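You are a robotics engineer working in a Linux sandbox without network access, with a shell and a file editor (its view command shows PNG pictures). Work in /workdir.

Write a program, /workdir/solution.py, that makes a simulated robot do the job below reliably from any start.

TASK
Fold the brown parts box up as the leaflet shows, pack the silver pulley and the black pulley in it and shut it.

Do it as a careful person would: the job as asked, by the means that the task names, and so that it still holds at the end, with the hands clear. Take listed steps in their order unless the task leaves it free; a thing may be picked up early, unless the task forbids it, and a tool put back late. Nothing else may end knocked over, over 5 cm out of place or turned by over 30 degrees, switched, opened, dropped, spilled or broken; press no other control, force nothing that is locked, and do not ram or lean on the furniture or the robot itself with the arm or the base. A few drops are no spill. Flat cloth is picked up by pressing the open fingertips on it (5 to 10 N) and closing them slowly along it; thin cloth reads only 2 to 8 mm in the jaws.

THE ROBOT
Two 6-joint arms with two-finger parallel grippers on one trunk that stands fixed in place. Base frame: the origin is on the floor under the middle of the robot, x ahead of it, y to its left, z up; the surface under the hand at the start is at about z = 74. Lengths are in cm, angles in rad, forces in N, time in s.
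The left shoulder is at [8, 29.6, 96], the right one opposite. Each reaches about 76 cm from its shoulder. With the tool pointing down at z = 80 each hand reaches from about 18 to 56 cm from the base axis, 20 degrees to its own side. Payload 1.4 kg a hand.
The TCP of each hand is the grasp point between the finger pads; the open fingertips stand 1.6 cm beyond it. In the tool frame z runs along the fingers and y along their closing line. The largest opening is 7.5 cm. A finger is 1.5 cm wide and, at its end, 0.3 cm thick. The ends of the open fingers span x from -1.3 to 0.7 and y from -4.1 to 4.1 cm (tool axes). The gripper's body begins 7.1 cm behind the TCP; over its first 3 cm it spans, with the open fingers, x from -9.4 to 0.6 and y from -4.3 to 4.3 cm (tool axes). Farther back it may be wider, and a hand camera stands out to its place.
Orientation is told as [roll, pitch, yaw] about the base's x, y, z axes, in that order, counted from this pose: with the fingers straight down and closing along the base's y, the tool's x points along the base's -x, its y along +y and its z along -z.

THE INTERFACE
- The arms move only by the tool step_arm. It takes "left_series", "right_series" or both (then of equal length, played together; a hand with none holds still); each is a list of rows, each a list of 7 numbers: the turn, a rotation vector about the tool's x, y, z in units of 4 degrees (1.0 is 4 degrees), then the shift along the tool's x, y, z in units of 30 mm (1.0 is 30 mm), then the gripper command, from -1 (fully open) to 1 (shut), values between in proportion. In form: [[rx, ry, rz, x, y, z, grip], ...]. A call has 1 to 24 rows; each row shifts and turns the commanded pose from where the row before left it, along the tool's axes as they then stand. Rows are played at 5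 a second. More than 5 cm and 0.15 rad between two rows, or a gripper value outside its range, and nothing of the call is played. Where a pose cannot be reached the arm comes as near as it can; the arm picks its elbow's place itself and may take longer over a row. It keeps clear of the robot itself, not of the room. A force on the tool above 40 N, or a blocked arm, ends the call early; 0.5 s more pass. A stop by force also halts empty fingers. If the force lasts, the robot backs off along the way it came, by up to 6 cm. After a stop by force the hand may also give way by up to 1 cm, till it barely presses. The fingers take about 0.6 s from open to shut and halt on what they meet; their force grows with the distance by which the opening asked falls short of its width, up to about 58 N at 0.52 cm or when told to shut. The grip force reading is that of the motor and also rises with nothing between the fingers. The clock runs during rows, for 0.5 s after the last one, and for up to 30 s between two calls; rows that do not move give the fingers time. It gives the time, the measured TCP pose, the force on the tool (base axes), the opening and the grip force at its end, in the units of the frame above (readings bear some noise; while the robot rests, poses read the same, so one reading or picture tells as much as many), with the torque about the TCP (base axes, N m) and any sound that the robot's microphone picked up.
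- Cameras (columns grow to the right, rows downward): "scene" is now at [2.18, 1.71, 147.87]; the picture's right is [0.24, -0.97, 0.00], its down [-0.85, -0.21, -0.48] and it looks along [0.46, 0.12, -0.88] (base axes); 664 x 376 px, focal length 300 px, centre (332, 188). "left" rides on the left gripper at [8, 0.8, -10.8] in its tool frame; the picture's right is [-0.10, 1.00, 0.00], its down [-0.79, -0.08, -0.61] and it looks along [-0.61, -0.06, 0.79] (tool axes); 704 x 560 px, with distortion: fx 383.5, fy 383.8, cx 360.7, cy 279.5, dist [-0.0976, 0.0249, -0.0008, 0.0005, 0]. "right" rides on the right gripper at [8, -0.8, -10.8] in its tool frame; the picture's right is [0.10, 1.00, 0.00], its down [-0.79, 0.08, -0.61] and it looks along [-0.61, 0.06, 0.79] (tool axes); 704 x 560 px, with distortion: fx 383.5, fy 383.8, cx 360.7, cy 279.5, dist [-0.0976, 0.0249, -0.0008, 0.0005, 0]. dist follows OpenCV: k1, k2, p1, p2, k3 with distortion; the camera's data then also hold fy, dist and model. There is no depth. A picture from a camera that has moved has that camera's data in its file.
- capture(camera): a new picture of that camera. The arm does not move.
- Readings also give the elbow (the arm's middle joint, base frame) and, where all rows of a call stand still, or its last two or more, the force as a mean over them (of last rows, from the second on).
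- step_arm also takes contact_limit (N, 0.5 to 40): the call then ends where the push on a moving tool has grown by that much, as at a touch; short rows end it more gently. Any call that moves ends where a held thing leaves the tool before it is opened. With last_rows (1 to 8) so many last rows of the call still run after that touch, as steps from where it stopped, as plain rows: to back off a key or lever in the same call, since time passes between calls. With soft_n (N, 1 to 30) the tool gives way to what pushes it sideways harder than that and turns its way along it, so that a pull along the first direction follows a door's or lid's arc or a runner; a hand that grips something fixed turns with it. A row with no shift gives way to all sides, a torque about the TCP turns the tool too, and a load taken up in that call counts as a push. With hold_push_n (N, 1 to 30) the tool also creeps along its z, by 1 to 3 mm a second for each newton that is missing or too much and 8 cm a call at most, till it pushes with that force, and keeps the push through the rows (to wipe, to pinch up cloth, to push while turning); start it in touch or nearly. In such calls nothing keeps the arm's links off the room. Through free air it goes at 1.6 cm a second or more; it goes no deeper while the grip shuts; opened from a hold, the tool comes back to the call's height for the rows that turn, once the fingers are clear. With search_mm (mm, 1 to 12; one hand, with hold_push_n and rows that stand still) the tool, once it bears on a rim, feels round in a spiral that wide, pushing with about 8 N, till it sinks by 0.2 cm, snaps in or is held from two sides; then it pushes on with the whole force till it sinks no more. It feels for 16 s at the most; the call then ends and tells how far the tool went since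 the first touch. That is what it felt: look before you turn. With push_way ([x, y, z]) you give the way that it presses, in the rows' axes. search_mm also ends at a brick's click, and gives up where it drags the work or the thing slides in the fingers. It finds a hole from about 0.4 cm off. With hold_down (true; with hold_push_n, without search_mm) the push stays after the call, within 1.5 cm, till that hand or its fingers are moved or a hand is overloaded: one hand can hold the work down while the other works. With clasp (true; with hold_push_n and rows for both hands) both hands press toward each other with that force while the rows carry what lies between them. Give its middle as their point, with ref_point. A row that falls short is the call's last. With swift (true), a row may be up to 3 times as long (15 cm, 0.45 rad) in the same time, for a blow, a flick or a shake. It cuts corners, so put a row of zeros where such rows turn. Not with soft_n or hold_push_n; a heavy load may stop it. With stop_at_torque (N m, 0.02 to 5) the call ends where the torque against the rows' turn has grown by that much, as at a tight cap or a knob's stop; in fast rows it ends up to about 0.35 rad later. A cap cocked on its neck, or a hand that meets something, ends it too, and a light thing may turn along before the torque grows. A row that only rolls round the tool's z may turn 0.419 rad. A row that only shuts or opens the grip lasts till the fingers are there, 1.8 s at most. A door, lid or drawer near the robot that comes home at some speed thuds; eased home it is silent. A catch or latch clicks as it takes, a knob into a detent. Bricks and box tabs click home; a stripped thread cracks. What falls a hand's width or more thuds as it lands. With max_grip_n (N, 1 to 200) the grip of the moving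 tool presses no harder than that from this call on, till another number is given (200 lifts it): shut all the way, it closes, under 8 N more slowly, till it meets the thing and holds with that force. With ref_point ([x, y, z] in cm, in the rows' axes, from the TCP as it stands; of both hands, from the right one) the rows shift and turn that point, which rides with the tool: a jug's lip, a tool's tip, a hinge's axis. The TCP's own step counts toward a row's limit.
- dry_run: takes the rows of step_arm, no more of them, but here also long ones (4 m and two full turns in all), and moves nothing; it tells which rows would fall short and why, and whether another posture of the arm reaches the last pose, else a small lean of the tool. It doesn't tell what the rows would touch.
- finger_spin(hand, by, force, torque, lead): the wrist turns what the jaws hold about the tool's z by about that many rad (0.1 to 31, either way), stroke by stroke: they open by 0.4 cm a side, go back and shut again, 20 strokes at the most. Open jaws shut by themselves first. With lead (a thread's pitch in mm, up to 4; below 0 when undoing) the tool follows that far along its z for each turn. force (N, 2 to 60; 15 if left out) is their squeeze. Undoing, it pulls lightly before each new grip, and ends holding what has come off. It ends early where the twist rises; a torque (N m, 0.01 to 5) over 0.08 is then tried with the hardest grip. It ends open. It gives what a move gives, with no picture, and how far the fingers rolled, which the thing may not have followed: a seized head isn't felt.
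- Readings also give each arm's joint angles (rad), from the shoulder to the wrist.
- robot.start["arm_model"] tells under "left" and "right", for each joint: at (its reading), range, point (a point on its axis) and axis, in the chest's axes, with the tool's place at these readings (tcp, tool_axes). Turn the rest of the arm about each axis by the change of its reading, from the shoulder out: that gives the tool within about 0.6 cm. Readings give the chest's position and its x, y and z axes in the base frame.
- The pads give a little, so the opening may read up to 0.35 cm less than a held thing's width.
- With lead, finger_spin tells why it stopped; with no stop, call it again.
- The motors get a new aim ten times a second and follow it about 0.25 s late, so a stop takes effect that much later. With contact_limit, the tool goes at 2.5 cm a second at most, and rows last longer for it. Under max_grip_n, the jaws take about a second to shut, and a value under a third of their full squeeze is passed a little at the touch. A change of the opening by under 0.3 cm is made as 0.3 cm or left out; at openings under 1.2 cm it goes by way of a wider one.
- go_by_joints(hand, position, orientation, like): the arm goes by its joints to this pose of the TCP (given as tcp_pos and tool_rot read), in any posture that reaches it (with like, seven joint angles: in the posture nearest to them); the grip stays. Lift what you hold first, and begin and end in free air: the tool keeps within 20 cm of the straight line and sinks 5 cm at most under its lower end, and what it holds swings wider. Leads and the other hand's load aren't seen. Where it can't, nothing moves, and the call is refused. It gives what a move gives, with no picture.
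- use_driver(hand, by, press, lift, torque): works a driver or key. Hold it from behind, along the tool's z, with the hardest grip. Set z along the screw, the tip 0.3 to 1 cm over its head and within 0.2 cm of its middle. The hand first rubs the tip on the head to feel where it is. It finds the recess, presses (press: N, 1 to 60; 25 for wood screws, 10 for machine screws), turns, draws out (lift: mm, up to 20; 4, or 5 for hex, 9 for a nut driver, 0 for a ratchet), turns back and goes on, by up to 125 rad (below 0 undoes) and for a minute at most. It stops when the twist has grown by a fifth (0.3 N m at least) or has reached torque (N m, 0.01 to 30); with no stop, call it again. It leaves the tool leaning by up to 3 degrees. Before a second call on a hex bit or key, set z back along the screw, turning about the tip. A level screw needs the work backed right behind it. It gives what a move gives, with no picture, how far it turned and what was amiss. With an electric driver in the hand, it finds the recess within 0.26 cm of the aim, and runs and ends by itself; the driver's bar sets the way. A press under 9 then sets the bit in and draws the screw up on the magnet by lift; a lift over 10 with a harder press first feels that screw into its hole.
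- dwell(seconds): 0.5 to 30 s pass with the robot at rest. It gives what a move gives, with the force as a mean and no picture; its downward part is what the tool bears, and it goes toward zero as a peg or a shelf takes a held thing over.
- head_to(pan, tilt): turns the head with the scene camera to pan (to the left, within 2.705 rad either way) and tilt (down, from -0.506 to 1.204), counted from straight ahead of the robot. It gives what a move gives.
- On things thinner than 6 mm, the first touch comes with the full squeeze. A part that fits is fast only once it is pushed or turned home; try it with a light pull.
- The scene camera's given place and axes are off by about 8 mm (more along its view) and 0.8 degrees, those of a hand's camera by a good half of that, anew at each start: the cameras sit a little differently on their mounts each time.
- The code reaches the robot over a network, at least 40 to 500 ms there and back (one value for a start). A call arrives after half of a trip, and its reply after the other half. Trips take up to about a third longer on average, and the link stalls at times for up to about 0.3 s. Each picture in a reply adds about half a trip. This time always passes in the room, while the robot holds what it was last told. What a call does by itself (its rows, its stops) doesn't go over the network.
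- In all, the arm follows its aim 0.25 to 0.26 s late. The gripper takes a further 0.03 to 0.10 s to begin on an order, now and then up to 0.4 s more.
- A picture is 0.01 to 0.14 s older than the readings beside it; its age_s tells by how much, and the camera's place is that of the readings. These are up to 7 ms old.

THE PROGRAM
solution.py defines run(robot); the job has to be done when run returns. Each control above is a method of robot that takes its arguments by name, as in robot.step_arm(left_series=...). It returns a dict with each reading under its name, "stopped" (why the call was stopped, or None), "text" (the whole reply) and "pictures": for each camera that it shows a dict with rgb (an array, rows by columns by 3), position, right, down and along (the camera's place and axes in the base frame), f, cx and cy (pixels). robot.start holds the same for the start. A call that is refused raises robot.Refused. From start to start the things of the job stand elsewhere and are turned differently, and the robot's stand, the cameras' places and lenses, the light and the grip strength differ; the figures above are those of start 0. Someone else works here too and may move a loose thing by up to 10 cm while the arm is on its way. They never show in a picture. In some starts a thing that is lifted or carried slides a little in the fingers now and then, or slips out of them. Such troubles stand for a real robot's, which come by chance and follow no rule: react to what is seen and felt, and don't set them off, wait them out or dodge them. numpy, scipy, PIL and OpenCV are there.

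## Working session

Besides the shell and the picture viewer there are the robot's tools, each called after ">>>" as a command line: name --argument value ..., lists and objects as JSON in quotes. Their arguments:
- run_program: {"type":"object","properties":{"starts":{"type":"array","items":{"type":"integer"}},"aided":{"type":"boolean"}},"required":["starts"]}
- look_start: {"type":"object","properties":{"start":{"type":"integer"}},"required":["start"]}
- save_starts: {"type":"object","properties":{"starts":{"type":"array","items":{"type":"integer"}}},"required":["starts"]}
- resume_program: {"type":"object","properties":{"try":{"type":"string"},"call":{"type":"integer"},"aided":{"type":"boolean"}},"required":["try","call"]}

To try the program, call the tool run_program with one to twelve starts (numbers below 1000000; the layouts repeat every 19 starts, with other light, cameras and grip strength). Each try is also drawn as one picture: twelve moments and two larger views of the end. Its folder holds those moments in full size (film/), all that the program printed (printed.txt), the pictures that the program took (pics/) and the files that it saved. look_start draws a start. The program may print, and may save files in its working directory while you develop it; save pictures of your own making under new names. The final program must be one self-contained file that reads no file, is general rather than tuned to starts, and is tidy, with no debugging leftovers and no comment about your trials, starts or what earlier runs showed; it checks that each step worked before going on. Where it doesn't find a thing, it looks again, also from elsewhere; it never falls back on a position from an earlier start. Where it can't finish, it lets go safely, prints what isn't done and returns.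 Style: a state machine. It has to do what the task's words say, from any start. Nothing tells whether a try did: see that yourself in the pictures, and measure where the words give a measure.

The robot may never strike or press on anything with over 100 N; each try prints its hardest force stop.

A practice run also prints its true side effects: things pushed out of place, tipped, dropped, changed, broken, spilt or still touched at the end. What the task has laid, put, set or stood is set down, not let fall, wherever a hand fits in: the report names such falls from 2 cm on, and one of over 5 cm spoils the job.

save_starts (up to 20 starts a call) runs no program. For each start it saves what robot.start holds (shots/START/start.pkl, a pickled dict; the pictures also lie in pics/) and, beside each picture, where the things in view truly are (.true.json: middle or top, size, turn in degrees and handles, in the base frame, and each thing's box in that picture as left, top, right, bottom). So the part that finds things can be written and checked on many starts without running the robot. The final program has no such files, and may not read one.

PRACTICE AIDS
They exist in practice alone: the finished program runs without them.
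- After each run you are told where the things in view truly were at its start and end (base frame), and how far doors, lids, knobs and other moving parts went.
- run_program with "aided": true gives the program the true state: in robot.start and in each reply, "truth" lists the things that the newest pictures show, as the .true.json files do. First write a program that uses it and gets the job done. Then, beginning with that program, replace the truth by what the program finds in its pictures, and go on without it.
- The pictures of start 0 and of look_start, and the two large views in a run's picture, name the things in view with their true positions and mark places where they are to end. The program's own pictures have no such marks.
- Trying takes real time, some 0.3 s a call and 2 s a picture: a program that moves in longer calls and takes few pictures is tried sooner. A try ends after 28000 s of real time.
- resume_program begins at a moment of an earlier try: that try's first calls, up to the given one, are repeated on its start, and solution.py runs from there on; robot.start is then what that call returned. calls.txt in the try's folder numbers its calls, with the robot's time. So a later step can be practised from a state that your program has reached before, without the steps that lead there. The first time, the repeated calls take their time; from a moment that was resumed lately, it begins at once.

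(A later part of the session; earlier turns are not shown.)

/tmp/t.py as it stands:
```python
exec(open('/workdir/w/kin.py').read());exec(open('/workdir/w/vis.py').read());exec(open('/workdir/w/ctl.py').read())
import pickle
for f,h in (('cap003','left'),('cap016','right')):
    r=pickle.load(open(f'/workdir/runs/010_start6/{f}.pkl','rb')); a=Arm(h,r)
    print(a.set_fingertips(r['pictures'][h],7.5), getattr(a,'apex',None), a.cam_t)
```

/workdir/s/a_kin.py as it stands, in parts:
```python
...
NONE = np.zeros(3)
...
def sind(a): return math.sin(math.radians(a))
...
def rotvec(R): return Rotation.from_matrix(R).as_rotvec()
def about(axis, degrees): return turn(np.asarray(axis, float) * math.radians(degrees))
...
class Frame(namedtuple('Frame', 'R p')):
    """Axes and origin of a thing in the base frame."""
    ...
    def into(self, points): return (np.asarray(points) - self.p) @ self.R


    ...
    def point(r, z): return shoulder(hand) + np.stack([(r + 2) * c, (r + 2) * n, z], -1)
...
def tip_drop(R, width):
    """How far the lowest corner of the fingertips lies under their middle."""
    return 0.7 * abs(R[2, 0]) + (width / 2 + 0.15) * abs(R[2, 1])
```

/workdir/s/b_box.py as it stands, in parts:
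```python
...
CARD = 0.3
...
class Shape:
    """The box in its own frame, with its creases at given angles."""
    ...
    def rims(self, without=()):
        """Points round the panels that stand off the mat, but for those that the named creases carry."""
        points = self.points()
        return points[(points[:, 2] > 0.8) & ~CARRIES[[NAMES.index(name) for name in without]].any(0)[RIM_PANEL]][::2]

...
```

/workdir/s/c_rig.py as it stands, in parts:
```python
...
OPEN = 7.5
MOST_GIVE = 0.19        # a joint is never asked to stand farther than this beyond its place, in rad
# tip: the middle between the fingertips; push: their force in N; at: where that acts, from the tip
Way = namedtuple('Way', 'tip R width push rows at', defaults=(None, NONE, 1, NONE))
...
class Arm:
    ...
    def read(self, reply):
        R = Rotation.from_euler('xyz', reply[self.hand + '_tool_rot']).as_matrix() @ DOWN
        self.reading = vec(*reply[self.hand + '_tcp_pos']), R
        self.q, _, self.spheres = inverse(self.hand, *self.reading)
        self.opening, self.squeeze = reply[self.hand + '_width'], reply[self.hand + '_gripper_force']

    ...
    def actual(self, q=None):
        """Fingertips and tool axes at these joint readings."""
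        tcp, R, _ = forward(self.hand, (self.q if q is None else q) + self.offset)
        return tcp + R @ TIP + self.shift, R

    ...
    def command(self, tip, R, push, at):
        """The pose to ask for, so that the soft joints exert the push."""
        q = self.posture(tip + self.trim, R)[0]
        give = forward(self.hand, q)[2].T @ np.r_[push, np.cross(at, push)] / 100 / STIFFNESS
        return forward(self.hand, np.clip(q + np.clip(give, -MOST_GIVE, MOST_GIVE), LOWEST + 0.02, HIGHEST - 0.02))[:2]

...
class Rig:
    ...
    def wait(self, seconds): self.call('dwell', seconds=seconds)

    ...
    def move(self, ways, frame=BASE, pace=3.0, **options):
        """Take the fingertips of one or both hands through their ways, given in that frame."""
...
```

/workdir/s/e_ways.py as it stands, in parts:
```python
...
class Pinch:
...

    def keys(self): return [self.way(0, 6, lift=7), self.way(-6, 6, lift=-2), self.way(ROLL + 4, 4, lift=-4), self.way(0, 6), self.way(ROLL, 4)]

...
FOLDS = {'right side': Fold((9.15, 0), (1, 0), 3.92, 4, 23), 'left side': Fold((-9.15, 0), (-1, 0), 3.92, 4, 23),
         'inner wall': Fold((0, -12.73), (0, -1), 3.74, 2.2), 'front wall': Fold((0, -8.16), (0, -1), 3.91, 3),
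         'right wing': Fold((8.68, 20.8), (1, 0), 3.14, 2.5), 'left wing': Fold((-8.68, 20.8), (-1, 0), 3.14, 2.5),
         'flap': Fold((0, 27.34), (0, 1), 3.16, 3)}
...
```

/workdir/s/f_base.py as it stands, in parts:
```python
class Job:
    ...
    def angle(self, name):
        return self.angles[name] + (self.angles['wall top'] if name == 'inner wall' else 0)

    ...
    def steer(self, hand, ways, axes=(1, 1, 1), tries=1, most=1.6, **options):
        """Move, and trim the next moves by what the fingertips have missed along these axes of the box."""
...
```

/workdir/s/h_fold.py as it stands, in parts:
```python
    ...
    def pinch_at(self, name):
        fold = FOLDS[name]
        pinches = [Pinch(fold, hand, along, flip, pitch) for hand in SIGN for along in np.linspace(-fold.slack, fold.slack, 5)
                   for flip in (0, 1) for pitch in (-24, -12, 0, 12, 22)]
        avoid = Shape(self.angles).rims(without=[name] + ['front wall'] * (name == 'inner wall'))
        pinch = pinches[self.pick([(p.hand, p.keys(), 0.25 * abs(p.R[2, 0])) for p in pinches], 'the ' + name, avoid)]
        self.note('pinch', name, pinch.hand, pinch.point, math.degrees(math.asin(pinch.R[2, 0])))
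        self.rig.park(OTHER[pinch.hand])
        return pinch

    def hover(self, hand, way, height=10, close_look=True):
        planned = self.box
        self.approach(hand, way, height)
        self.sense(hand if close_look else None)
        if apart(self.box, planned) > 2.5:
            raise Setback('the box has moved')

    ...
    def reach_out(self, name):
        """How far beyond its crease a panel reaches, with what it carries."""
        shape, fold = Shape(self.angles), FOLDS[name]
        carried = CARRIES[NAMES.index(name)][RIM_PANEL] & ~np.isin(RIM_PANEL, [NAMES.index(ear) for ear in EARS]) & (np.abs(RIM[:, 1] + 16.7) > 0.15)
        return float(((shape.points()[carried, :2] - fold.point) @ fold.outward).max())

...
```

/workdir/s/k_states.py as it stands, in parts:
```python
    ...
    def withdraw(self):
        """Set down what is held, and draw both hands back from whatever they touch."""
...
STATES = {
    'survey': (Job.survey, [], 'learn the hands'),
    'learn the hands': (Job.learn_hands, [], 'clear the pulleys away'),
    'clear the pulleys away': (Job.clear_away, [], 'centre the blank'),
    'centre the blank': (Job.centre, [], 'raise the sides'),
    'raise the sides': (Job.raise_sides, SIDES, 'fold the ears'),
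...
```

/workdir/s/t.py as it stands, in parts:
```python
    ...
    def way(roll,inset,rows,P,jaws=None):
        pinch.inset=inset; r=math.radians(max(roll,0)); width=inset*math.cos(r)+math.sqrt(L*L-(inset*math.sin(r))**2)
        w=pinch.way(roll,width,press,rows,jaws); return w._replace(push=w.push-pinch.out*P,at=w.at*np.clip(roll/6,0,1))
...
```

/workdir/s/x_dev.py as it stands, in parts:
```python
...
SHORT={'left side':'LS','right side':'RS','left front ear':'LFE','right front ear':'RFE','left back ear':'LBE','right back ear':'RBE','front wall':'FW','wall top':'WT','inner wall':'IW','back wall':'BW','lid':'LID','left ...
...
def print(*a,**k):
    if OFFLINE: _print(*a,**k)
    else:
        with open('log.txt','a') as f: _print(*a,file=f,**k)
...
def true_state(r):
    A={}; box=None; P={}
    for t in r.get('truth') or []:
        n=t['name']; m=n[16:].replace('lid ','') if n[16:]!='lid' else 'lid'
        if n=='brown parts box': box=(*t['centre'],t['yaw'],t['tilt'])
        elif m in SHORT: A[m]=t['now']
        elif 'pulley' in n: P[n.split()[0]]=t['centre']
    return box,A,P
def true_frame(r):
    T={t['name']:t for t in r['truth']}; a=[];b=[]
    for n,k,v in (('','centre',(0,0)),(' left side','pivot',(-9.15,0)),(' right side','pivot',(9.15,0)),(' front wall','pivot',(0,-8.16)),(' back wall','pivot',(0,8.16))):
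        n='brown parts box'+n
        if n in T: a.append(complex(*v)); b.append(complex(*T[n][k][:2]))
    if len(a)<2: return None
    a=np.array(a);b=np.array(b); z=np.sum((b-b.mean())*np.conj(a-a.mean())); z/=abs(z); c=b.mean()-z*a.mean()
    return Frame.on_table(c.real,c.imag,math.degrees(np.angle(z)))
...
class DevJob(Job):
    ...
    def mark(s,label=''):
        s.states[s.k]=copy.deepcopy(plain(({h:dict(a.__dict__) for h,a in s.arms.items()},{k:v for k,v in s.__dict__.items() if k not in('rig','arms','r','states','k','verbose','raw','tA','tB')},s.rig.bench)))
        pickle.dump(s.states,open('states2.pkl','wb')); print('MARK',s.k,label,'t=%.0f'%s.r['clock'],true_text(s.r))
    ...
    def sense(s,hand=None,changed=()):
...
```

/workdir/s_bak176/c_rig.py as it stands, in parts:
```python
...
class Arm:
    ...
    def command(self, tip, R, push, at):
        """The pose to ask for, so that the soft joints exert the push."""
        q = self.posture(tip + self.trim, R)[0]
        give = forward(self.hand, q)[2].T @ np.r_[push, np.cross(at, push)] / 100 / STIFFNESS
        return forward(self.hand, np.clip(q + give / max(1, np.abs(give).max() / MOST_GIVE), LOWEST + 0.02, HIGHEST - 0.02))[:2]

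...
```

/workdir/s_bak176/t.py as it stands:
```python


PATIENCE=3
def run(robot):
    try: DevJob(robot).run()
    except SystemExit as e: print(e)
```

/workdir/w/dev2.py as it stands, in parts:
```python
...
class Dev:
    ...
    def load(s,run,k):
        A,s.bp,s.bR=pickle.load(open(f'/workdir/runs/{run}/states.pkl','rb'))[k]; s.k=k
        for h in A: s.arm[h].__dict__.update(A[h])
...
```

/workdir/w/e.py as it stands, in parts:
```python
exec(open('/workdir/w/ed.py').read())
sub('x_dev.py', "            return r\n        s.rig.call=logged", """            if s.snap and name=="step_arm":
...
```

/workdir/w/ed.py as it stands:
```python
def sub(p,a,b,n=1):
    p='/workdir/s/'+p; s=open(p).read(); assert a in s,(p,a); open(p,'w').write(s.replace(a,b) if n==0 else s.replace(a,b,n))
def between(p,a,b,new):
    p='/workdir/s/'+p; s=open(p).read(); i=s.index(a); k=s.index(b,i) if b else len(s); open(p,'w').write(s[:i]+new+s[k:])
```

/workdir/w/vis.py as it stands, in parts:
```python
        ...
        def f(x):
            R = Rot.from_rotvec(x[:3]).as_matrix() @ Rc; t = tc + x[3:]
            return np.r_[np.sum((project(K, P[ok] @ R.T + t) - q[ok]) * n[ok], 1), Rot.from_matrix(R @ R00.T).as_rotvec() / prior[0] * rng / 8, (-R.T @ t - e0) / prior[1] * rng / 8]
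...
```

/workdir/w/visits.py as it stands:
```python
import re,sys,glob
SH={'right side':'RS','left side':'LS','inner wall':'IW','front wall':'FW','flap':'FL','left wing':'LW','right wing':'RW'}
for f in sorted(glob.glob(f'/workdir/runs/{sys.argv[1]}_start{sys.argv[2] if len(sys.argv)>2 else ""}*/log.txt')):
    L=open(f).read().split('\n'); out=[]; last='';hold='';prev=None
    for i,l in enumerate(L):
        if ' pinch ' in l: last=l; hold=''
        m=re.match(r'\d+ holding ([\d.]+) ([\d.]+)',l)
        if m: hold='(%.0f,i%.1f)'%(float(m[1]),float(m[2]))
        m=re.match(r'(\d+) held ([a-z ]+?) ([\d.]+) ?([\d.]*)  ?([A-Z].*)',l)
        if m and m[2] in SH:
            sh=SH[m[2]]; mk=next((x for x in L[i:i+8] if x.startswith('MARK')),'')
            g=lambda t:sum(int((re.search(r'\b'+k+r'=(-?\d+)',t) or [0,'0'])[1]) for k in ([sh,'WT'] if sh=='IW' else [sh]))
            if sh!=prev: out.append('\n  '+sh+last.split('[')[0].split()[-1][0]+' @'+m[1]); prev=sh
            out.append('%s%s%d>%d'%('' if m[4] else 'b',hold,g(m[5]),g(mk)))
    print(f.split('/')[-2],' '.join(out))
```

```bash
cd /workdir; python3 w/visits.py 158 | cut -c1-330; python3 w/visits.py 176 | cut -c1-330; sed -n 1,40p s/b_box.py | cut -c1-220; python3 -c "
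import json,glob
d=json.load(open(glob.glob('shots/0/pics/*scene*.true.json')[0]))
print([ (t['name'],t.get('size')) for t in (d if isinstance(d,list) else d['things']) if 'brown' not in t['name']])"
```

```text
158_start22 
  RSl @184 b0>0 b37>17 (38,i1.8)50>27 (39,i3.1)71>40 123>71 151>90 
  LSl @270 b0>0 b0>0 b3>3 b37>17 (33,i1.3)20>20 (40,i1.9)48>29 (39,i2.7)68>39 (39,i3.2)123>73 127>75 117>76 122>77 127>77 135>80 125>80 125>80 117>80 114>80 119>80 112>80 105>80 128>80 120>80 108>80 112>80 107>80 118>80 118>80 118>80 102>80 125>80 141>84 122>84 126>84 130>84 134>84 137>84 135>84 139>84 136>84 142>85
158_start29 
  RSl @167 b0>0 b0>0 b0>0 b3>3 b3>3 b0>2 (13,i0.9)2>2 b0>2 b0>2 b38>17 (40,i2.2)19>19 (45,i2.7)21>21 (42,i1.5)22>22 (44,i2.0)22>22 (48,i2.6)23>23 (44,i1.6)24>24 (38,i1.8)24>24 (48,i2.2)24>24 (42,i2.7)24>24 (43,i1.2)47>25 (42,i2.2)26>26 (42,i2.2)25>25 (43,i2.4)26>26 (42,i1.0)39>26 10>20 (39,i1.7)26>26 (44,i1.9)26>26 (38,i3.0)52>2
158_start33 
  RSl @196 b0>0 b36>16 (39,i2.2)22>22 (47,i2.5)62>34 (36,i3.4)115>66 162>97 
  LSl @287 b37>17 (35,i1.5)19>19 (38,i1.5)49>26 (43,i2.5)69>39 (39,i3.9)106>58 117>69 135>81 135>81 137>82 138>82 140>84 137>84 141>84 142>84 144>86 148>88 
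  IWl @702 b55>25 (41,i2.7)71>34 (43,i3.1)83>41 b133>83 
  FWl @768 b34>9 (43,i2.1)44>23 
  FLl @836 b4>4 b40>19 (43,i2.7)29>29 (39,i3.2)75>43 (41,i4.5)97>56 
  LWl @914 b4>3 b42>20 (51,i3.4)30>30 (43,i4.2)73>42 153>92 164>99 
  RWl @998 b0>0 b3>3 b3>3 b41>20 (48,i3.0)62>34 (35,i4.1)108>63 161>97 162>98
158_start35 
  RSl @139 b35>16 (39,i2.0)49>27 (38,i3.1)66>37 (38,i3.8)119>70 150>89 
  LSl @257 b37>14 (35,i1.9)19>19 (37,i1.2)21>21 (43,i2.1)26>26 (43,i2.9)60>32 (44,i3.2)66>36 (36,i3.4)42>42 
  RSl @424 (40,i0.9)110>89 (39,i0.9)111>89 (38,i0.9)111>89 (39,i0.9)111>89 (38,i0.9)110>89 (38,i0.9)109>89 (39,i0.9)108>89 (37,i0.9)107>89 (37,i0.9)106>89 (39,i0.9)107>89 
  LSl @717 (41,i4.0)120>71 151>90 
  IWr @950 b38>16 (36,i2.4)24>24 (41,i3.0)75>37 (37,i3.9)109>58 b137>94 
  FWl @1049 b0>0 b4>6 b2>5 (10,i0.9)5>5 b0>5 (10,i0.9)5>5 (11,i0.9)5>5 (10,i0.9)5>5 (11,i0.9)4>5 (12,i0.9)4>5 (11,i0.9)4>5 (11,i0.9)5>5 b3>5 b3>5 b2>5 b2>5 b3>5 b4>5 b4>5 b4>5 b5>5 b4>5 (11,i0.9)5>5 (10,i0.9)5>5 (10,i0.9)5>5 (11,i0.9)4>5 (11,i0.9)5>5 (11,i0.9)4>5 (10,i0.9)5>5 (11,i0.9)4>5
176_start21 
176_start24 
  RSl @172 b0>0 b0>0 b0>0 b0>3 b46>24 (36,i3.0)46>24 (36,i3.0)61>32 123>73 134>80 149>89 
  LSl @374 b0>0 b0>0 b0>0 b0>0 b0>0 b0>0 b0>0 b0>0 b0>0 b0>0 b0>0 b0>0 b0>0 b0>0 b0>0 b0>0 b0>0 b0>0 b0>0 b0>0
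176_start28 
  RSl @177 b0>3 b7>6 b48>25 (41,i3.3)100>58 136>81 142>85 143>86 
  LSl @365 b0>0 b0>0 b0>0
176_start30 
  RSl @203 b0>0 b0>0 b0>0 b3>5 b44>22 (34,i3.3)73>42 (53,i2.6)126>74 147>87 
  LSl @307 b42>20 
  RSl @340 145>87 
  LSl @371 (30,i3.1)75>42 124>74 135>80 130>80 135>80 130>80 135>80 133>80 135>80 135>80 135>81 135>81 138>82 136>82 136>82 136>82 135>82 135>82 137>82 135>82
# ---------------------------------------------------------------- the box

CARD = 0.3
def _mirror(poly): return [(-x, y) for x, y in poly][::-1]
def _sym(half): return half + _mirror(half)
_side = [(9.15, -7.82), (13.07, -7.82), (13.07, 7.82), (9.15, 7.82)]
_fear = [(9.45, -12.87), (11.88, -12.87), (12.87, -10.85), (12.87, -7.82), (9.45, -7.82)]
_bear = [(9.45, 7.82), (12.87, 7.82), (12.87, 10.5), (11.88, 12.48), (9.45, 12.48)]
_wing = [(8.68, 12.65), (9.3, 12.8), (9.92, 13.24), (10.62, 13.99), (11.24, 14.98), (11.82, 16.1), (11.82, 25.57), (8.68, 26.8)]
# name: parent, point on the crease, crease axis, outline (anticlockwise, on the flat blank)
PANELS = {
    'floor': (None, None, None, _sym([(9.15, -8.16), (9.15, 8.16)])),
    'left side': ('floor', (-9.15, 0), (0, 1), _mirror(_side)),
    'right side': ('floor', (9.15, 0), (0, -1), _side),
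    'left front ear': ('left side', (0, -7.82), (-1, 0), _mirror(_fear)),
    'right front ear': ('right side', (0, -7.82), (-1, 0), _fear),
    'left back ear': ('left side', (0, 7.82), (1, 0), _mirror(_bear)),
    'right back ear': ('right side', (0, 7.82), (1, 0), _bear),
    'front wall': ('floor', (0, -8.16), (-1, 0), _sym([(9.3, -12.07), (9.3, -9.2), (9.15, -8.16)])),
    'wall top': ('front wall', (0, -12.07), (-1, 0), _sym([(8.9, -12.73), (8.9, -12.07)])),
    'inner wall': ('wall top', (0, -12.73), (-1, 0), _sym([(3.25, -16.47), (3.4, -16.77), (6.7, -16.77), (6.85, -16.47), (8.6, -16.47), (8.89, -12.73)])),
    'back wall': ('floor', (0, 8.16), (1, 0), _sym([(9.15, 8.16), (9.15, 12.05)])),
    'lid': ('back wall', (0, 12.05), (1, 0), _sym([(8.68, 12.05), (8.68, 27.34)])),
    'left wing': ('lid', (-8.68, 0), (0, 1), _mirror(_wing)),
    'right wing': ('lid', (8.68, 0), (0, -1), _wing),
    'flap': ('lid', (0, 27.34), (1, 0), _sym([(8.28, 27.34), (7.07, 30.5)])),
}
SLOT = [(3.22, -7.3), (6.87, -7.3), (6.87, -7.73), (3.22, -7.73)]
NAMES = list(PANELS)

PARENT = [NAMES.index(PANELS[name][0]) if name != 'floor' else 0 for name in NAMES]
HINGE = np.array([(0, 0, 0)] + [(*PANELS[name][1], 0) for name in NAMES[1:]], float)
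AXIS = np.array([(0, 0, 0)] + [(*PANELS[name][2], 0) for name in NAMES[1:]], float)
CARRIES = np.eye(len(NAMES), dtype=bool)        # [i, j]: crease i moves panel j
for _i in range(1, len(NAMES)):
    CARRIES[:, _i] |= CARRIES[:, PARENT[_i]]


def half_planes(outline):
    hull = cv2.convexHull(np.array(outline, 'f4'))[:, 0].astype(float)
[('silver pulley', [5.4, 5.4, 2.6]), ('black pulley', [5.0, 5.0, 2.6])]
```

View /workdir/start0/pics/000_left.png

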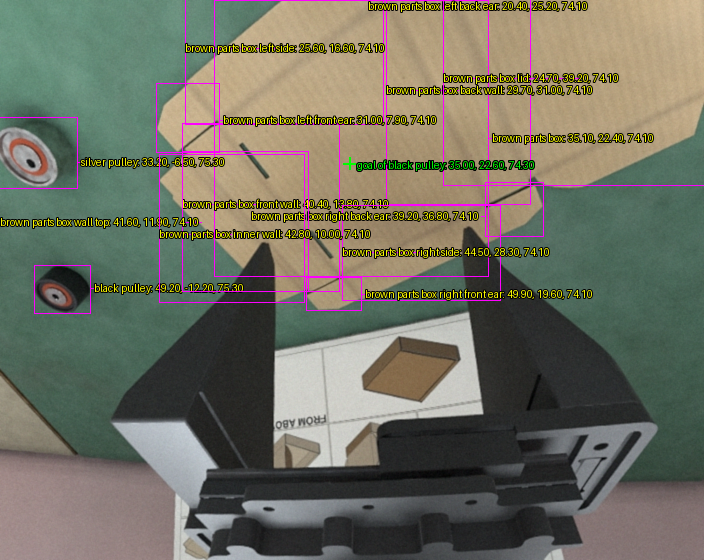

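```bash
cd /workdir; python3 - <<'EOF'
exec(open('/workdir/w/ed.py').read())
sub('c_rig.py',"q + np.clip(give, -MOST_GIVE, MOST_GIVE)","q + give / max(1, np.abs(give).max() / MOST_GIVE)")
sub('c_rig.py',"MOST_GIVE = 0.19 ","MOST_GIVE = 0.2  ")
sub('e_ways.py',"self.way(0, 6, lift=7), self.way(-6, 6, lift=-2),","self.way(0, 6, lift=7), self.way(-6, 6, lift=-2), *[self.way(-15, 6)] * self.flat,")
sub('e_ways.py',"    def keys(self):","    flat = 0\n    def keys(self):")
sub('h_fold.py',"        avoid = Shape(self.angles).rims(without=[name] + ['front wall']","        for p in pinches: p.flat = int(self.angle(name) < 9)\n        avoid = Shape(self.angles).rims(without=[name] + ['front wall']")
open('s/t.py','w').write('''

PATIENCE=3
def pop(self,pinch,name,press=26,P=9,r0=-11,r1=8,rate=0.125,cap=15,n=18,top=25,gap=0.6):
    fold=FOLDS[name]; hand=pinch.hand; arm=self.arms[hand]; L=fold.length
    span=min(7.4,L+3.5); gap+=self.reach_out(name)-L
    def A():
        a=true_state(self.r)[1]; return a.get(name,-1)+(a.get('wall top',0) if name=='inner wall' else 0)
    def E(): return math.degrees(rotvec(arm.actual()[1]@arm.goal[1].T)@self.box.R@pinch.axis)
    b0=true_frame(self.r) or self.tB
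    def S():
        F=np.array(self.r[hand+'_ft_force'])@self.box.R; e=(arm.actual()[0]-arm.goal[0])@self.box.R; b=true_frame(self.r) or b0
        return ' %.0f(i%.1f g%.0f e%.0f x%.1f,%.1f F%.0f,%.0f b%.1f)'%(A(),arm.opening-L,arm.squeeze,E(),e@pinch.out,e[2],F@pinch.out,F[2],b0.into(b.out(pinch.point))@pinch.out-pinch.point@pinch.out)
    def beyond(): return (arm.actual()[0]-arm.goal[0])@self.box.R@pinch.out
    def toe(beyond,lift=0.0,push=NONE,rows=1):
        Q=about(pinch.axis,-10)
        return Way(pinch.point+pinch.out*(L+beyond)+Z*(lift-CARD)+Q@(Z*tip_drop(pinch.R,0)-pinch.out*span/2),Q@pinch.R,span,push,rows,Q@pinch.out*span/2)
    def rock(roll,inset,jaws,draw,rows=1):
        pinch.inset=inset; r=math.radians(max(roll,0)); width=inset*math.cos(r)+math.sqrt(L*L-(inset*math.sin(r))**2)
        w=pinch.way(roll,width,0,rows,jaws)
        return w._replace(tip=w.tip+Z*max(0,-CARD-width*sind(roll))/2,push=-Z*press-pinch.out*draw,at=w.at*np.clip(roll/6,0,1))
    self.steer(hand,[toe(gap,1.2),toe(gap,1.2,rows=2)],max_grip_n=200)
    self.move(hand,[toe(gap,0,-Z*4,4)])
    for ease in (4,1,-2,-5,-8):
        self.move(hand,[toe(-0.6,0,-Z*ease-pinch.out*3,4)])
        pushed=0.6-beyond()
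        if pushed>0.6: break
    out=S()+' E%d'%ease
    self.box=Frame(self.box.R,self.box.out(pinch.out*(0.1-pushed)))
    i0=span-L
    self.move(hand,[rock(r0,i0,span,4,5)._replace(push=-Z*16-pinch.out*3)])
    arm.trim=arm.trim+Z*np.clip((arm.actual()[0]-arm.goal[0])[2]-0.25,-0.6,0.6)
    self.move(hand,[rock(r0,i0,span,4,3)]); out+=S()
    self.move(hand,[rock(r0+t*(r1-r0),i0-0.4*t*n*rate,span-t*n*rate,4+min(1,2*t)*(P-4)) for t in np.linspace(0,1,n+1)[1:]]+[rock(r1,i0-0.4*n*rate,span-n*rate-0.6,P,2)],max_grip_n=cap); out+=S()
    r=r1
    if arm.squeeze>6:
        w=arm.opening; i=w-L+0.15
        self.box=Frame(self.box.R,self.box.out(pinch.out*min(0,beyond()+1.0+(i0-0.4*n*rate-i)/2*-1)))
        self.move(hand,[rock(r1+t*(top-r1),i-0.4*t,w-0.5-0.8*t,P*(1-t)+1) for t in np.linspace(0,1,9)[1:]],max_grip_n=12); out+=S(); r=top
        if arm.squeeze>4: self.rig.wait(6)
    w=arm.opening
    self.box=Frame(self.box.R,self.box.out(pinch.out*beyond())); pinch.inset=w-L; w=min(OPEN,w+1.2)
    self.move(hand,[pinch.way(r,w,press/2,4),pinch.way(r,w,0,4),pinch.way(0.8*r,w,lift=3),pinch.way(0,6,lift=7)],max_grip_n=200)
    return out+' rest %.1f'%A()
def pops(j,name,variants):
    for k in variants:
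        if j.angle(name)>8: break
        try:
            p=j.pinch_at(name); j.hover(p.hand,p.way(0,5,lift=7))
            out=pop(j,p,name,**k)
            print('POP',SHORT[name],p.hand[0],'%.0f'%math.degrees(math.asin(p.R[2,0])),k,out)
            j.sense(p.hand,[(name,0,30)]+[('wall top',0,30)]*(name=='inner wall'))
        except Setback as e:
            print('POP',SHORT[name],k,str(e)[:110])
            with suppress(Setback): j.withdraw(); j.sense()
def run(robot):
    j=DevJob(robot); j.trust=True
    step,p,_=STATES['centre the blank']; STATES['centre the blank']=(step,p,None)
    j.run()
    j.mark('flat')
    for n in ('right side','left side','inner wall','left wing','right wing','flap'): pops(j,n,[dict(),dict(r0=-13,P=10),dict(P=7)])
''')
EOF
sh s/mk.sh; grep -n "def viewpoints" -A32 s/g_ready.py; grep -n "def calibrate(" -A28 s/g_ready.py
```

```text
17:    def viewpoints(self, hand, height, count=8):
18-        """Poses in which a hand's camera sees much of the blank, with the joints as different as may be."""
19-        arm, random = self.arms[hand], np.random.default_rng(0)
20-        tips = random.uniform((27, -15, TABLE + height), (56, 40, TABLE + height + 5), (2500, 3))
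21-        axes = np.array([tool(*angles) for angles in random.uniform((-120, -30, -28), (120, 20, 28), (len(tips), 3))])
22-        seen = arm.mount.into(np.einsum('nji,nkj->nki', axes, self.box.out(RIM[RIM_CREASE == 0][::4]) - tips[:, None]) + TIP)
23-        u, v = np.moveaxis(np.abs(seen[..., :2] / np.maximum(seen[..., 2:], 0.1) + [0, 0.3]), -1, 0)
24-        merit = np.sum((u < 0.8) * (v < 0.36) * np.minimum(1, 25 / np.linalg.norm(seen, axis=-1)), 1) * (self.rig.room(hand, tips, axes)[0] > 0.2)
25-        good = np.argsort(-merit)[:max(20, np.sum(merit > 0.55 * merit.max()))]
26-        joints, chosen = arm.posture(tips[good], axes[good])[0] * [2, 2, 2, 1, 1, 0.7], [0]
27-        while len(chosen) < count:
28-            chosen.append(np.argmax(cdist(joints, joints[chosen]).min(1)))
29-        return [(tips[i], axes[i]) for i in good[chosen]]
30-
31-    def calibrate(self, hand, height):
32-        """Learn from a hand's pictures of the blank where its camera and fingertips truly are."""
33-        arm, sightings = self.arms[hand], []
34-        first = not arm.offset.any()
35-        for tip, R in self.viewpoints(hand, height):
36-            self.rig.travel(hand, tip, R, OPEN)
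37-            view = self.view(hand)
38-            arm.find_fingertips(view)
39-            view.play = vec(0.08, 0.08, 0.1, 3, 3, 2)
40-            if first:
41-                view.box = search_box(view, self.angles, 6, 9)
42-            fit_box([view], self.angles, FIXED, (40, 24, 24, 12, 6, 3, 2))
43-            self.note('sighting', hand, view.fit(self.angles), self.box.into(view.box.p), np.degrees(rotvec(view.box.R @ self.box.R.T)))
44-            if view.fit(self.angles) > 0.45:
45-                sightings.append((arm.q, view.camera_for(self.box)))
46-                if first:
47-                    arm.calibrate(sightings)
48-        self.rig.park(hand)
49-        before = self.box
31:    def calibrate(self, hand, height):
32-        """Learn from a hand's pictures of the blank where its camera and fingertips truly are."""
33-        arm, sightings = self.arms[hand], []
34-        first = not arm.offset.any()
35-        for tip, R in self.viewpoints(hand, height):
36-            self.rig.travel(hand, tip, R, OPEN)
37-            view = self.view(hand)
38-            arm.find_fingertips(view)
39-            view.play = vec(0.08, 0.08, 0.1, 3, 3, 2)
40-            if first:
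41-                view.box = search_box(view, self.angles, 6, 9)
42-            fit_box([view], self.angles, FIXED, (40, 24, 24, 12, 6, 3, 2))
43-            self.note('sighting', hand, view.fit(self.angles), self.box.into(view.box.p), np.degrees(rotvec(view.box.R @ self.box.R.T)))
44-            if view.fit(self.angles) > 0.45:
45-                sightings.append((arm.q, view.camera_for(self.box)))
46-                if first:
47-                    arm.calibrate(sightings)
48-        self.rig.park(hand)
49-        before = self.box
50-        self.sense()
51-        if apart(self.box, before) > 0.7 or len(sightings) < 4:
52-            arm.forget(first)
53-            raise Setback(f'the {hand} hand has not seen the blank well')
54-        self.box = before
55-        self.note('calibrated', hand, arm.calibrate(sightings), np.degrees(arm.offset), arm.shift, len(arm.apexes), np.std(arm.apexes, 0))
56-
57-    def calibrate_scene(self):
58-        view = self.view('scene')
59-        view.play = vec(0.015, 0.015, 0.06, 1.5, 1.5, 1)
```

```bash
cd /workdir; ls s; wc -l s/*.py; cat s/t.py; grep -n "def calibrate" -A60 s/g_ready.py
```

```text
a_kin.py
b_box.py
c_rig.py
d_eye.py
e_ways.py
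f_base.py
g_ready.py
h_fold.py
j_lid.py
k_states.py
mk.sh
t.py
x_dev.py
   141 s/a_kin.py
    89 s/b_box.py
   243 s/c_rig.py
   294 s/d_eye.py
   194 s/e_ways.py
   230 s/f_base.py
   195 s/g_ready.py
   288 s/h_fold.py
    90 s/j_lid.py
   113 s/k_states.py
    61 s/t.py
   106 s/x_dev.py
  2044 total


PATIENCE=3
def pop(self,pinch,name,press=26,P=9,r0=-11,r1=8,rate=0.125,cap=15,n=18,top=25,gap=0.6):
    fold=FOLDS[name]; hand=pinch.hand; arm=self.arms[hand]; L=fold.length
    span=min(7.4,L+3.5); gap+=self.reach_out(name)-L
    def A():
        a=true_state(self.r)[1]; return a.get(name,-1)+(a.get('wall top',0) if name=='inner wall' else 0)
    def E(): return math.degrees(rotvec(arm.actual()[1]@arm.goal[1].T)@self.box.R@pinch.axis)
    b0=true_frame(self.r) or self.tB
    def S():
        F=np.array(self.r[hand+'_ft_force'])@self.box.R; e=(arm.actual()[0]-arm.goal[0])@self.box.R; b=true_frame(self.r) or b0
        return ' %.0f(i%.1f g%.0f e%.0f x%.1f,%.1f F%.0f,%.0f b%.1f)'%(A(),arm.opening-L,arm.squeeze,E(),e@pinch.out,e[2],F@pinch.out,F[2],b0.into(b.out(pinch.point))@pinch.out-pinch.point@pinch.out)
    def beyond(): return (arm.actual()[0]-arm.goal[0])@self.box.R@pinch.out
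    def toe(beyond,lift=0.0,push=NONE,rows=1):
        Q=about(pinch.axis,-10)
        return Way(pinch.point+pinch.out*(L+beyond)+Z*(lift-CARD)+Q@(Z*tip_drop(pinch.R,0)-pinch.out*span/2),Q@pinch.R,span,push,rows,Q@pinch.out*span/2)
    def rock(roll,inset,jaws,draw,rows=1):
        pinch.inset=inset; r=math.radians(max(roll,0)); width=inset*math.cos(r)+math.sqrt(L*L-(inset*math.sin(r))**2)
        w=pinch.way(roll,width,0,rows,jaws)
        return w._replace(tip=w.tip+Z*max(0,-CARD-width*sind(roll))/2,push=-Z*press-pinch.out*draw,at=w.at*np.clip(roll/6,0,1))
    self.steer(hand,[toe(gap,1.2),toe(gap,1.2,rows=2)],max_grip_n=200)
    self.move(hand,[toe(gap,0,-Z*4,4)])
    for ease in (4,1,-2,-5,-8):
        self.move(hand,[toe(-0.6,0,-Z*ease-pinch.out*3,4)])
        pushed=0.6-beyond()
        if pushed>0.6: break
    out=S()+' E%d'%ease
    self.box=Frame(self.box.R,self.box.out(pinch.out*(0.1-pushed)))
    i0=span-L
    self.move(hand,[rock(r0,i0,span,4,5)._replace(push=-Z*16-pinch.out*3)])
    arm.trim=arm.trim+Z*np.clip((arm.actual()[0]-arm.goal[0])[2]-0.25,-0.6,0.6)
    self.move(hand,[rock(r0,i0,span,4,3)]); out+=S()
    self.move(hand,[rock(r0+t*(r1-r0),i0-0.4*t*n*rate,span-t*n*rate,4+min(1,2*t)*(P-4)) for t in np.linspace(0,1,n+1)[1:]]+[rock(r1,i0-0.4*n*rate,span-n*rate-0.6,P,2)],max_grip_n=cap); out+=S()
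    r=r1
    if arm.squeeze>6:
        w=arm.opening; i=w-L+0.15
        self.box=Frame(self.box.R,self.box.out(pinch.out*min(0,beyond()+1.0+(i0-0.4*n*rate-i)/2*-1)))
        self.move(hand,[rock(r1+t*(top-r1),i-0.4*t,w-0.5-0.8*t,P*(1-t)+1) for t in np.linspace(0,1,9)[1:]],max_grip_n=12); out+=S(); r=top
        if arm.squeeze>4: self.rig.wait(6)
    w=arm.opening
    self.box=Frame(self.box.R,self.box.out(pinch.out*beyond())); pinch.inset=w-L; w=min(OPEN,w+1.2)
    self.move(hand,[pinch.way(r,w,press/2,4),pinch.way(r,w,0,4),pinch.way(0.8*r,w,lift=3),pinch.way(0,6,lift=7)],max_grip_n=200)
    return out+' rest %.1f'%A()
def pops(j,name,variants):
    for k in variants:
        if j.angle(name)>8: break
        try:
            p=j.pinch_at(name); j.hover(p.hand,p.way(0,5,lift=7))
            out=pop(j,p,name,**k)
            print('POP',SHORT[name],p.hand[0],'%.0f'%math.degrees(math.asin(p.R[2,0])),k,out)
            j.sense(p.hand,[(name,0,30)]+[('wall top',0,30)]*(name=='inner wall'))
        except Setback as e:
            print('POP',SHORT[name],k,str(e)[:110])
            with suppress(Setback): j.withdraw(); j.sense()
def run(robot):
    j=DevJob(robot); j.trust=True
    step,p,_=STATES['centre the blank']; STATES['centre the blank']=(step,p,None)
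    j.run()
    j.mark('flat')
    for n in ('right side','left side','inner wall','left wing','right wing','flap'): pops(j,n,[dict(),dict(r0=-13,P=10),dict(P=7)])
31:    def calibrate(self, hand, height):
32-        """Learn from a hand's pictures of the blank where its camera and fingertips truly are."""
33-        arm, sightings = self.arms[hand], []
34-        first = not arm.offset.any()
35-        for tip, R in self.viewpoints(hand, height):
36-            self.rig.travel(hand, tip, R, OPEN)
37-            view = self.view(hand)
38-            arm.find_fingertips(view)
39-            view.play = vec(0.08, 0.08, 0.1, 3, 3, 2)
40-            if first:
41-                view.box = search_box(view, self.angles, 6, 9)
42-            fit_box([view], self.angles, FIXED, (40, 24, 24, 12, 6, 3, 2))
43-            self.note('sighting', hand, view.fit(self.angles), self.box.into(view.box.p), np.degrees(rotvec(view.box.R @ self.box.R.T)))
44-            if view.fit(self.angles) > 0.45:
45-                sightings.append((arm.q, view.camera_for(self.box)))
46-                if first:
47-                    arm.calibrate(sightings)
48-        self.rig.park(hand)
49-        before = self.box
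50-        self.sense()
51-        if apart(self.box, before) > 0.7 or len(sightings) < 4:
52-            arm.forget(first)
53-            raise Setback(f'the {hand} hand has not seen the blank well')
54-        self.box = before
55-        self.note('calibrated', hand, arm.calibrate(sightings), np.degrees(arm.offset), arm.shift, len(arm.apexes), np.std(arm.apexes, 0))
56-
57:    def calibrate_scene(self):
58-        view = self.view('scene')
59-        view.play = vec(0.015, 0.015, 0.06, 1.5, 1.5, 1)
60-        fit_box([view], self.angles, FIXED, (24, 12, 6, 3, 2))
61-        self.scene = view.camera_for(self.box)
62-
63-    def best_place(self, y):
64-        """The place on the mat near that line where the box suits both hands best."""
65-        places = [Frame.on_table(x, y + dy, yaw) for x in np.arange(32, 46, 0.5) for dy in (0, -3, 3) for yaw in range(-12, 13, 3)]
66-        places.sort(key=lambda place: abs(place.p[0] - 40) + abs(place.p[1] - y) / 2 + abs(place.yaw) / 4)
67-        return next(filter(self.fits, places), self.box)
68-
69-    # ---- the pulleys
70-
71-    def spot_pulleys(self, view=None):
72-        """Note where the pulleys lie that have not been set down in the box."""
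73-        if view is None:
74-            self.rig.rest()
75-        places = self.rig.bench.spot_pulleys(view or self.view('scene'), self.arms.values())
76-        self.note('pulleys', places)
77-        if len(places) < 2:
78-            raise Setback('a pulley is not in sight')
79-
80-        def near(place, seat): return np.linalg.norm(place - self.box.out(seat)[:2]) < 3
81-        self.seats = [seat for seat in self.seats if any(near(place, seat) for place in places)]
82-        self.rig.bench.pulleys = [place for place in places if not any(near(place, seat) for seat in self.seats)]
83-
84-    def grasp_at(self, place, upright):
85-        """The best hand and tool axes for a pulley at a place, and their worth."""
86-        grasps = [(hand, tool(yaw, pitch)) for hand in SIGN for yaw in range(-180, 180, 15) for pitch in ((0, -10, 10) if upright else (0, -15, -28, -40, 15, 28))]
87-        options = [(hand, [Way(self.box.into(vec(*place, TABLE) + grip_offset(R) + Z * dz), self.box.R.T @ R, OPEN) for dz in (0, 8)],
88-                    0.15 * abs(R[2, 0]) + 0.15 * (hand == 'left')) for hand, R in grasps]
89-        bench, loose = self.rig.bench, self.rig.bench.pulleys
90-        bench.pulleys = [other for other in loose if other is not place]
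91-        others = [vec(*other, TABLE) + ring(PULLEY_RADIUS, z) for other in bench.pulleys for z in (1, PULLEY_HEIGHT)]
92-        worth, i = self.best(options, np.concatenate([self.obstacles(), *map(self.box.into, others)]))
93-        bench.pulleys = loose
94-        return *grasps[i], worth
95-
96-    def take(self, place, upright):
97-        """Pick up the pulley that lies near a place by its rim."""
98-        bench = self.rig.bench
99-        bench.pulleys = [other for other in bench.pulleys if other is not place]
100-        hand, R, worth = self.grasp_at(place, upright)
101-        self.note('grasp', hand, place, R[:, 0], float(worth))
102-        if worth == -np.inf:
103-            raise Setback('the hands do not reach a pulley')
104-        arm = self.arms[hand]
105-        self.rig.park(OTHER[hand])
106-
107-        def way(lift, width=None, rows=1): return Way(self.box.into(vec(*place, TABLE) + grip_offset(R) + Z * lift), self.box.R.T @ R, width, rows=rows)
108-        self.approach(hand, way(8, OPEN))
109-        for reach, lift in ((3, 3.2), (1.5, 0)):
110-            place = ring_place(self.view(hand), place, reach)
111-            self.note('ring', place)
112-            if place is None:
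113-                raise Setback('the pulley has moved')
114-            self.steer(hand, [way(lift, rows=5)], tries=2, max_grip_n=200)
115-        self.move(hand, [way(0, 0.0, 6), way(0, 0.0, 3)], max_grip_n=45)
116-        self.load = hand
117-        self.move(hand, [way(1.5, rows=3)])
```

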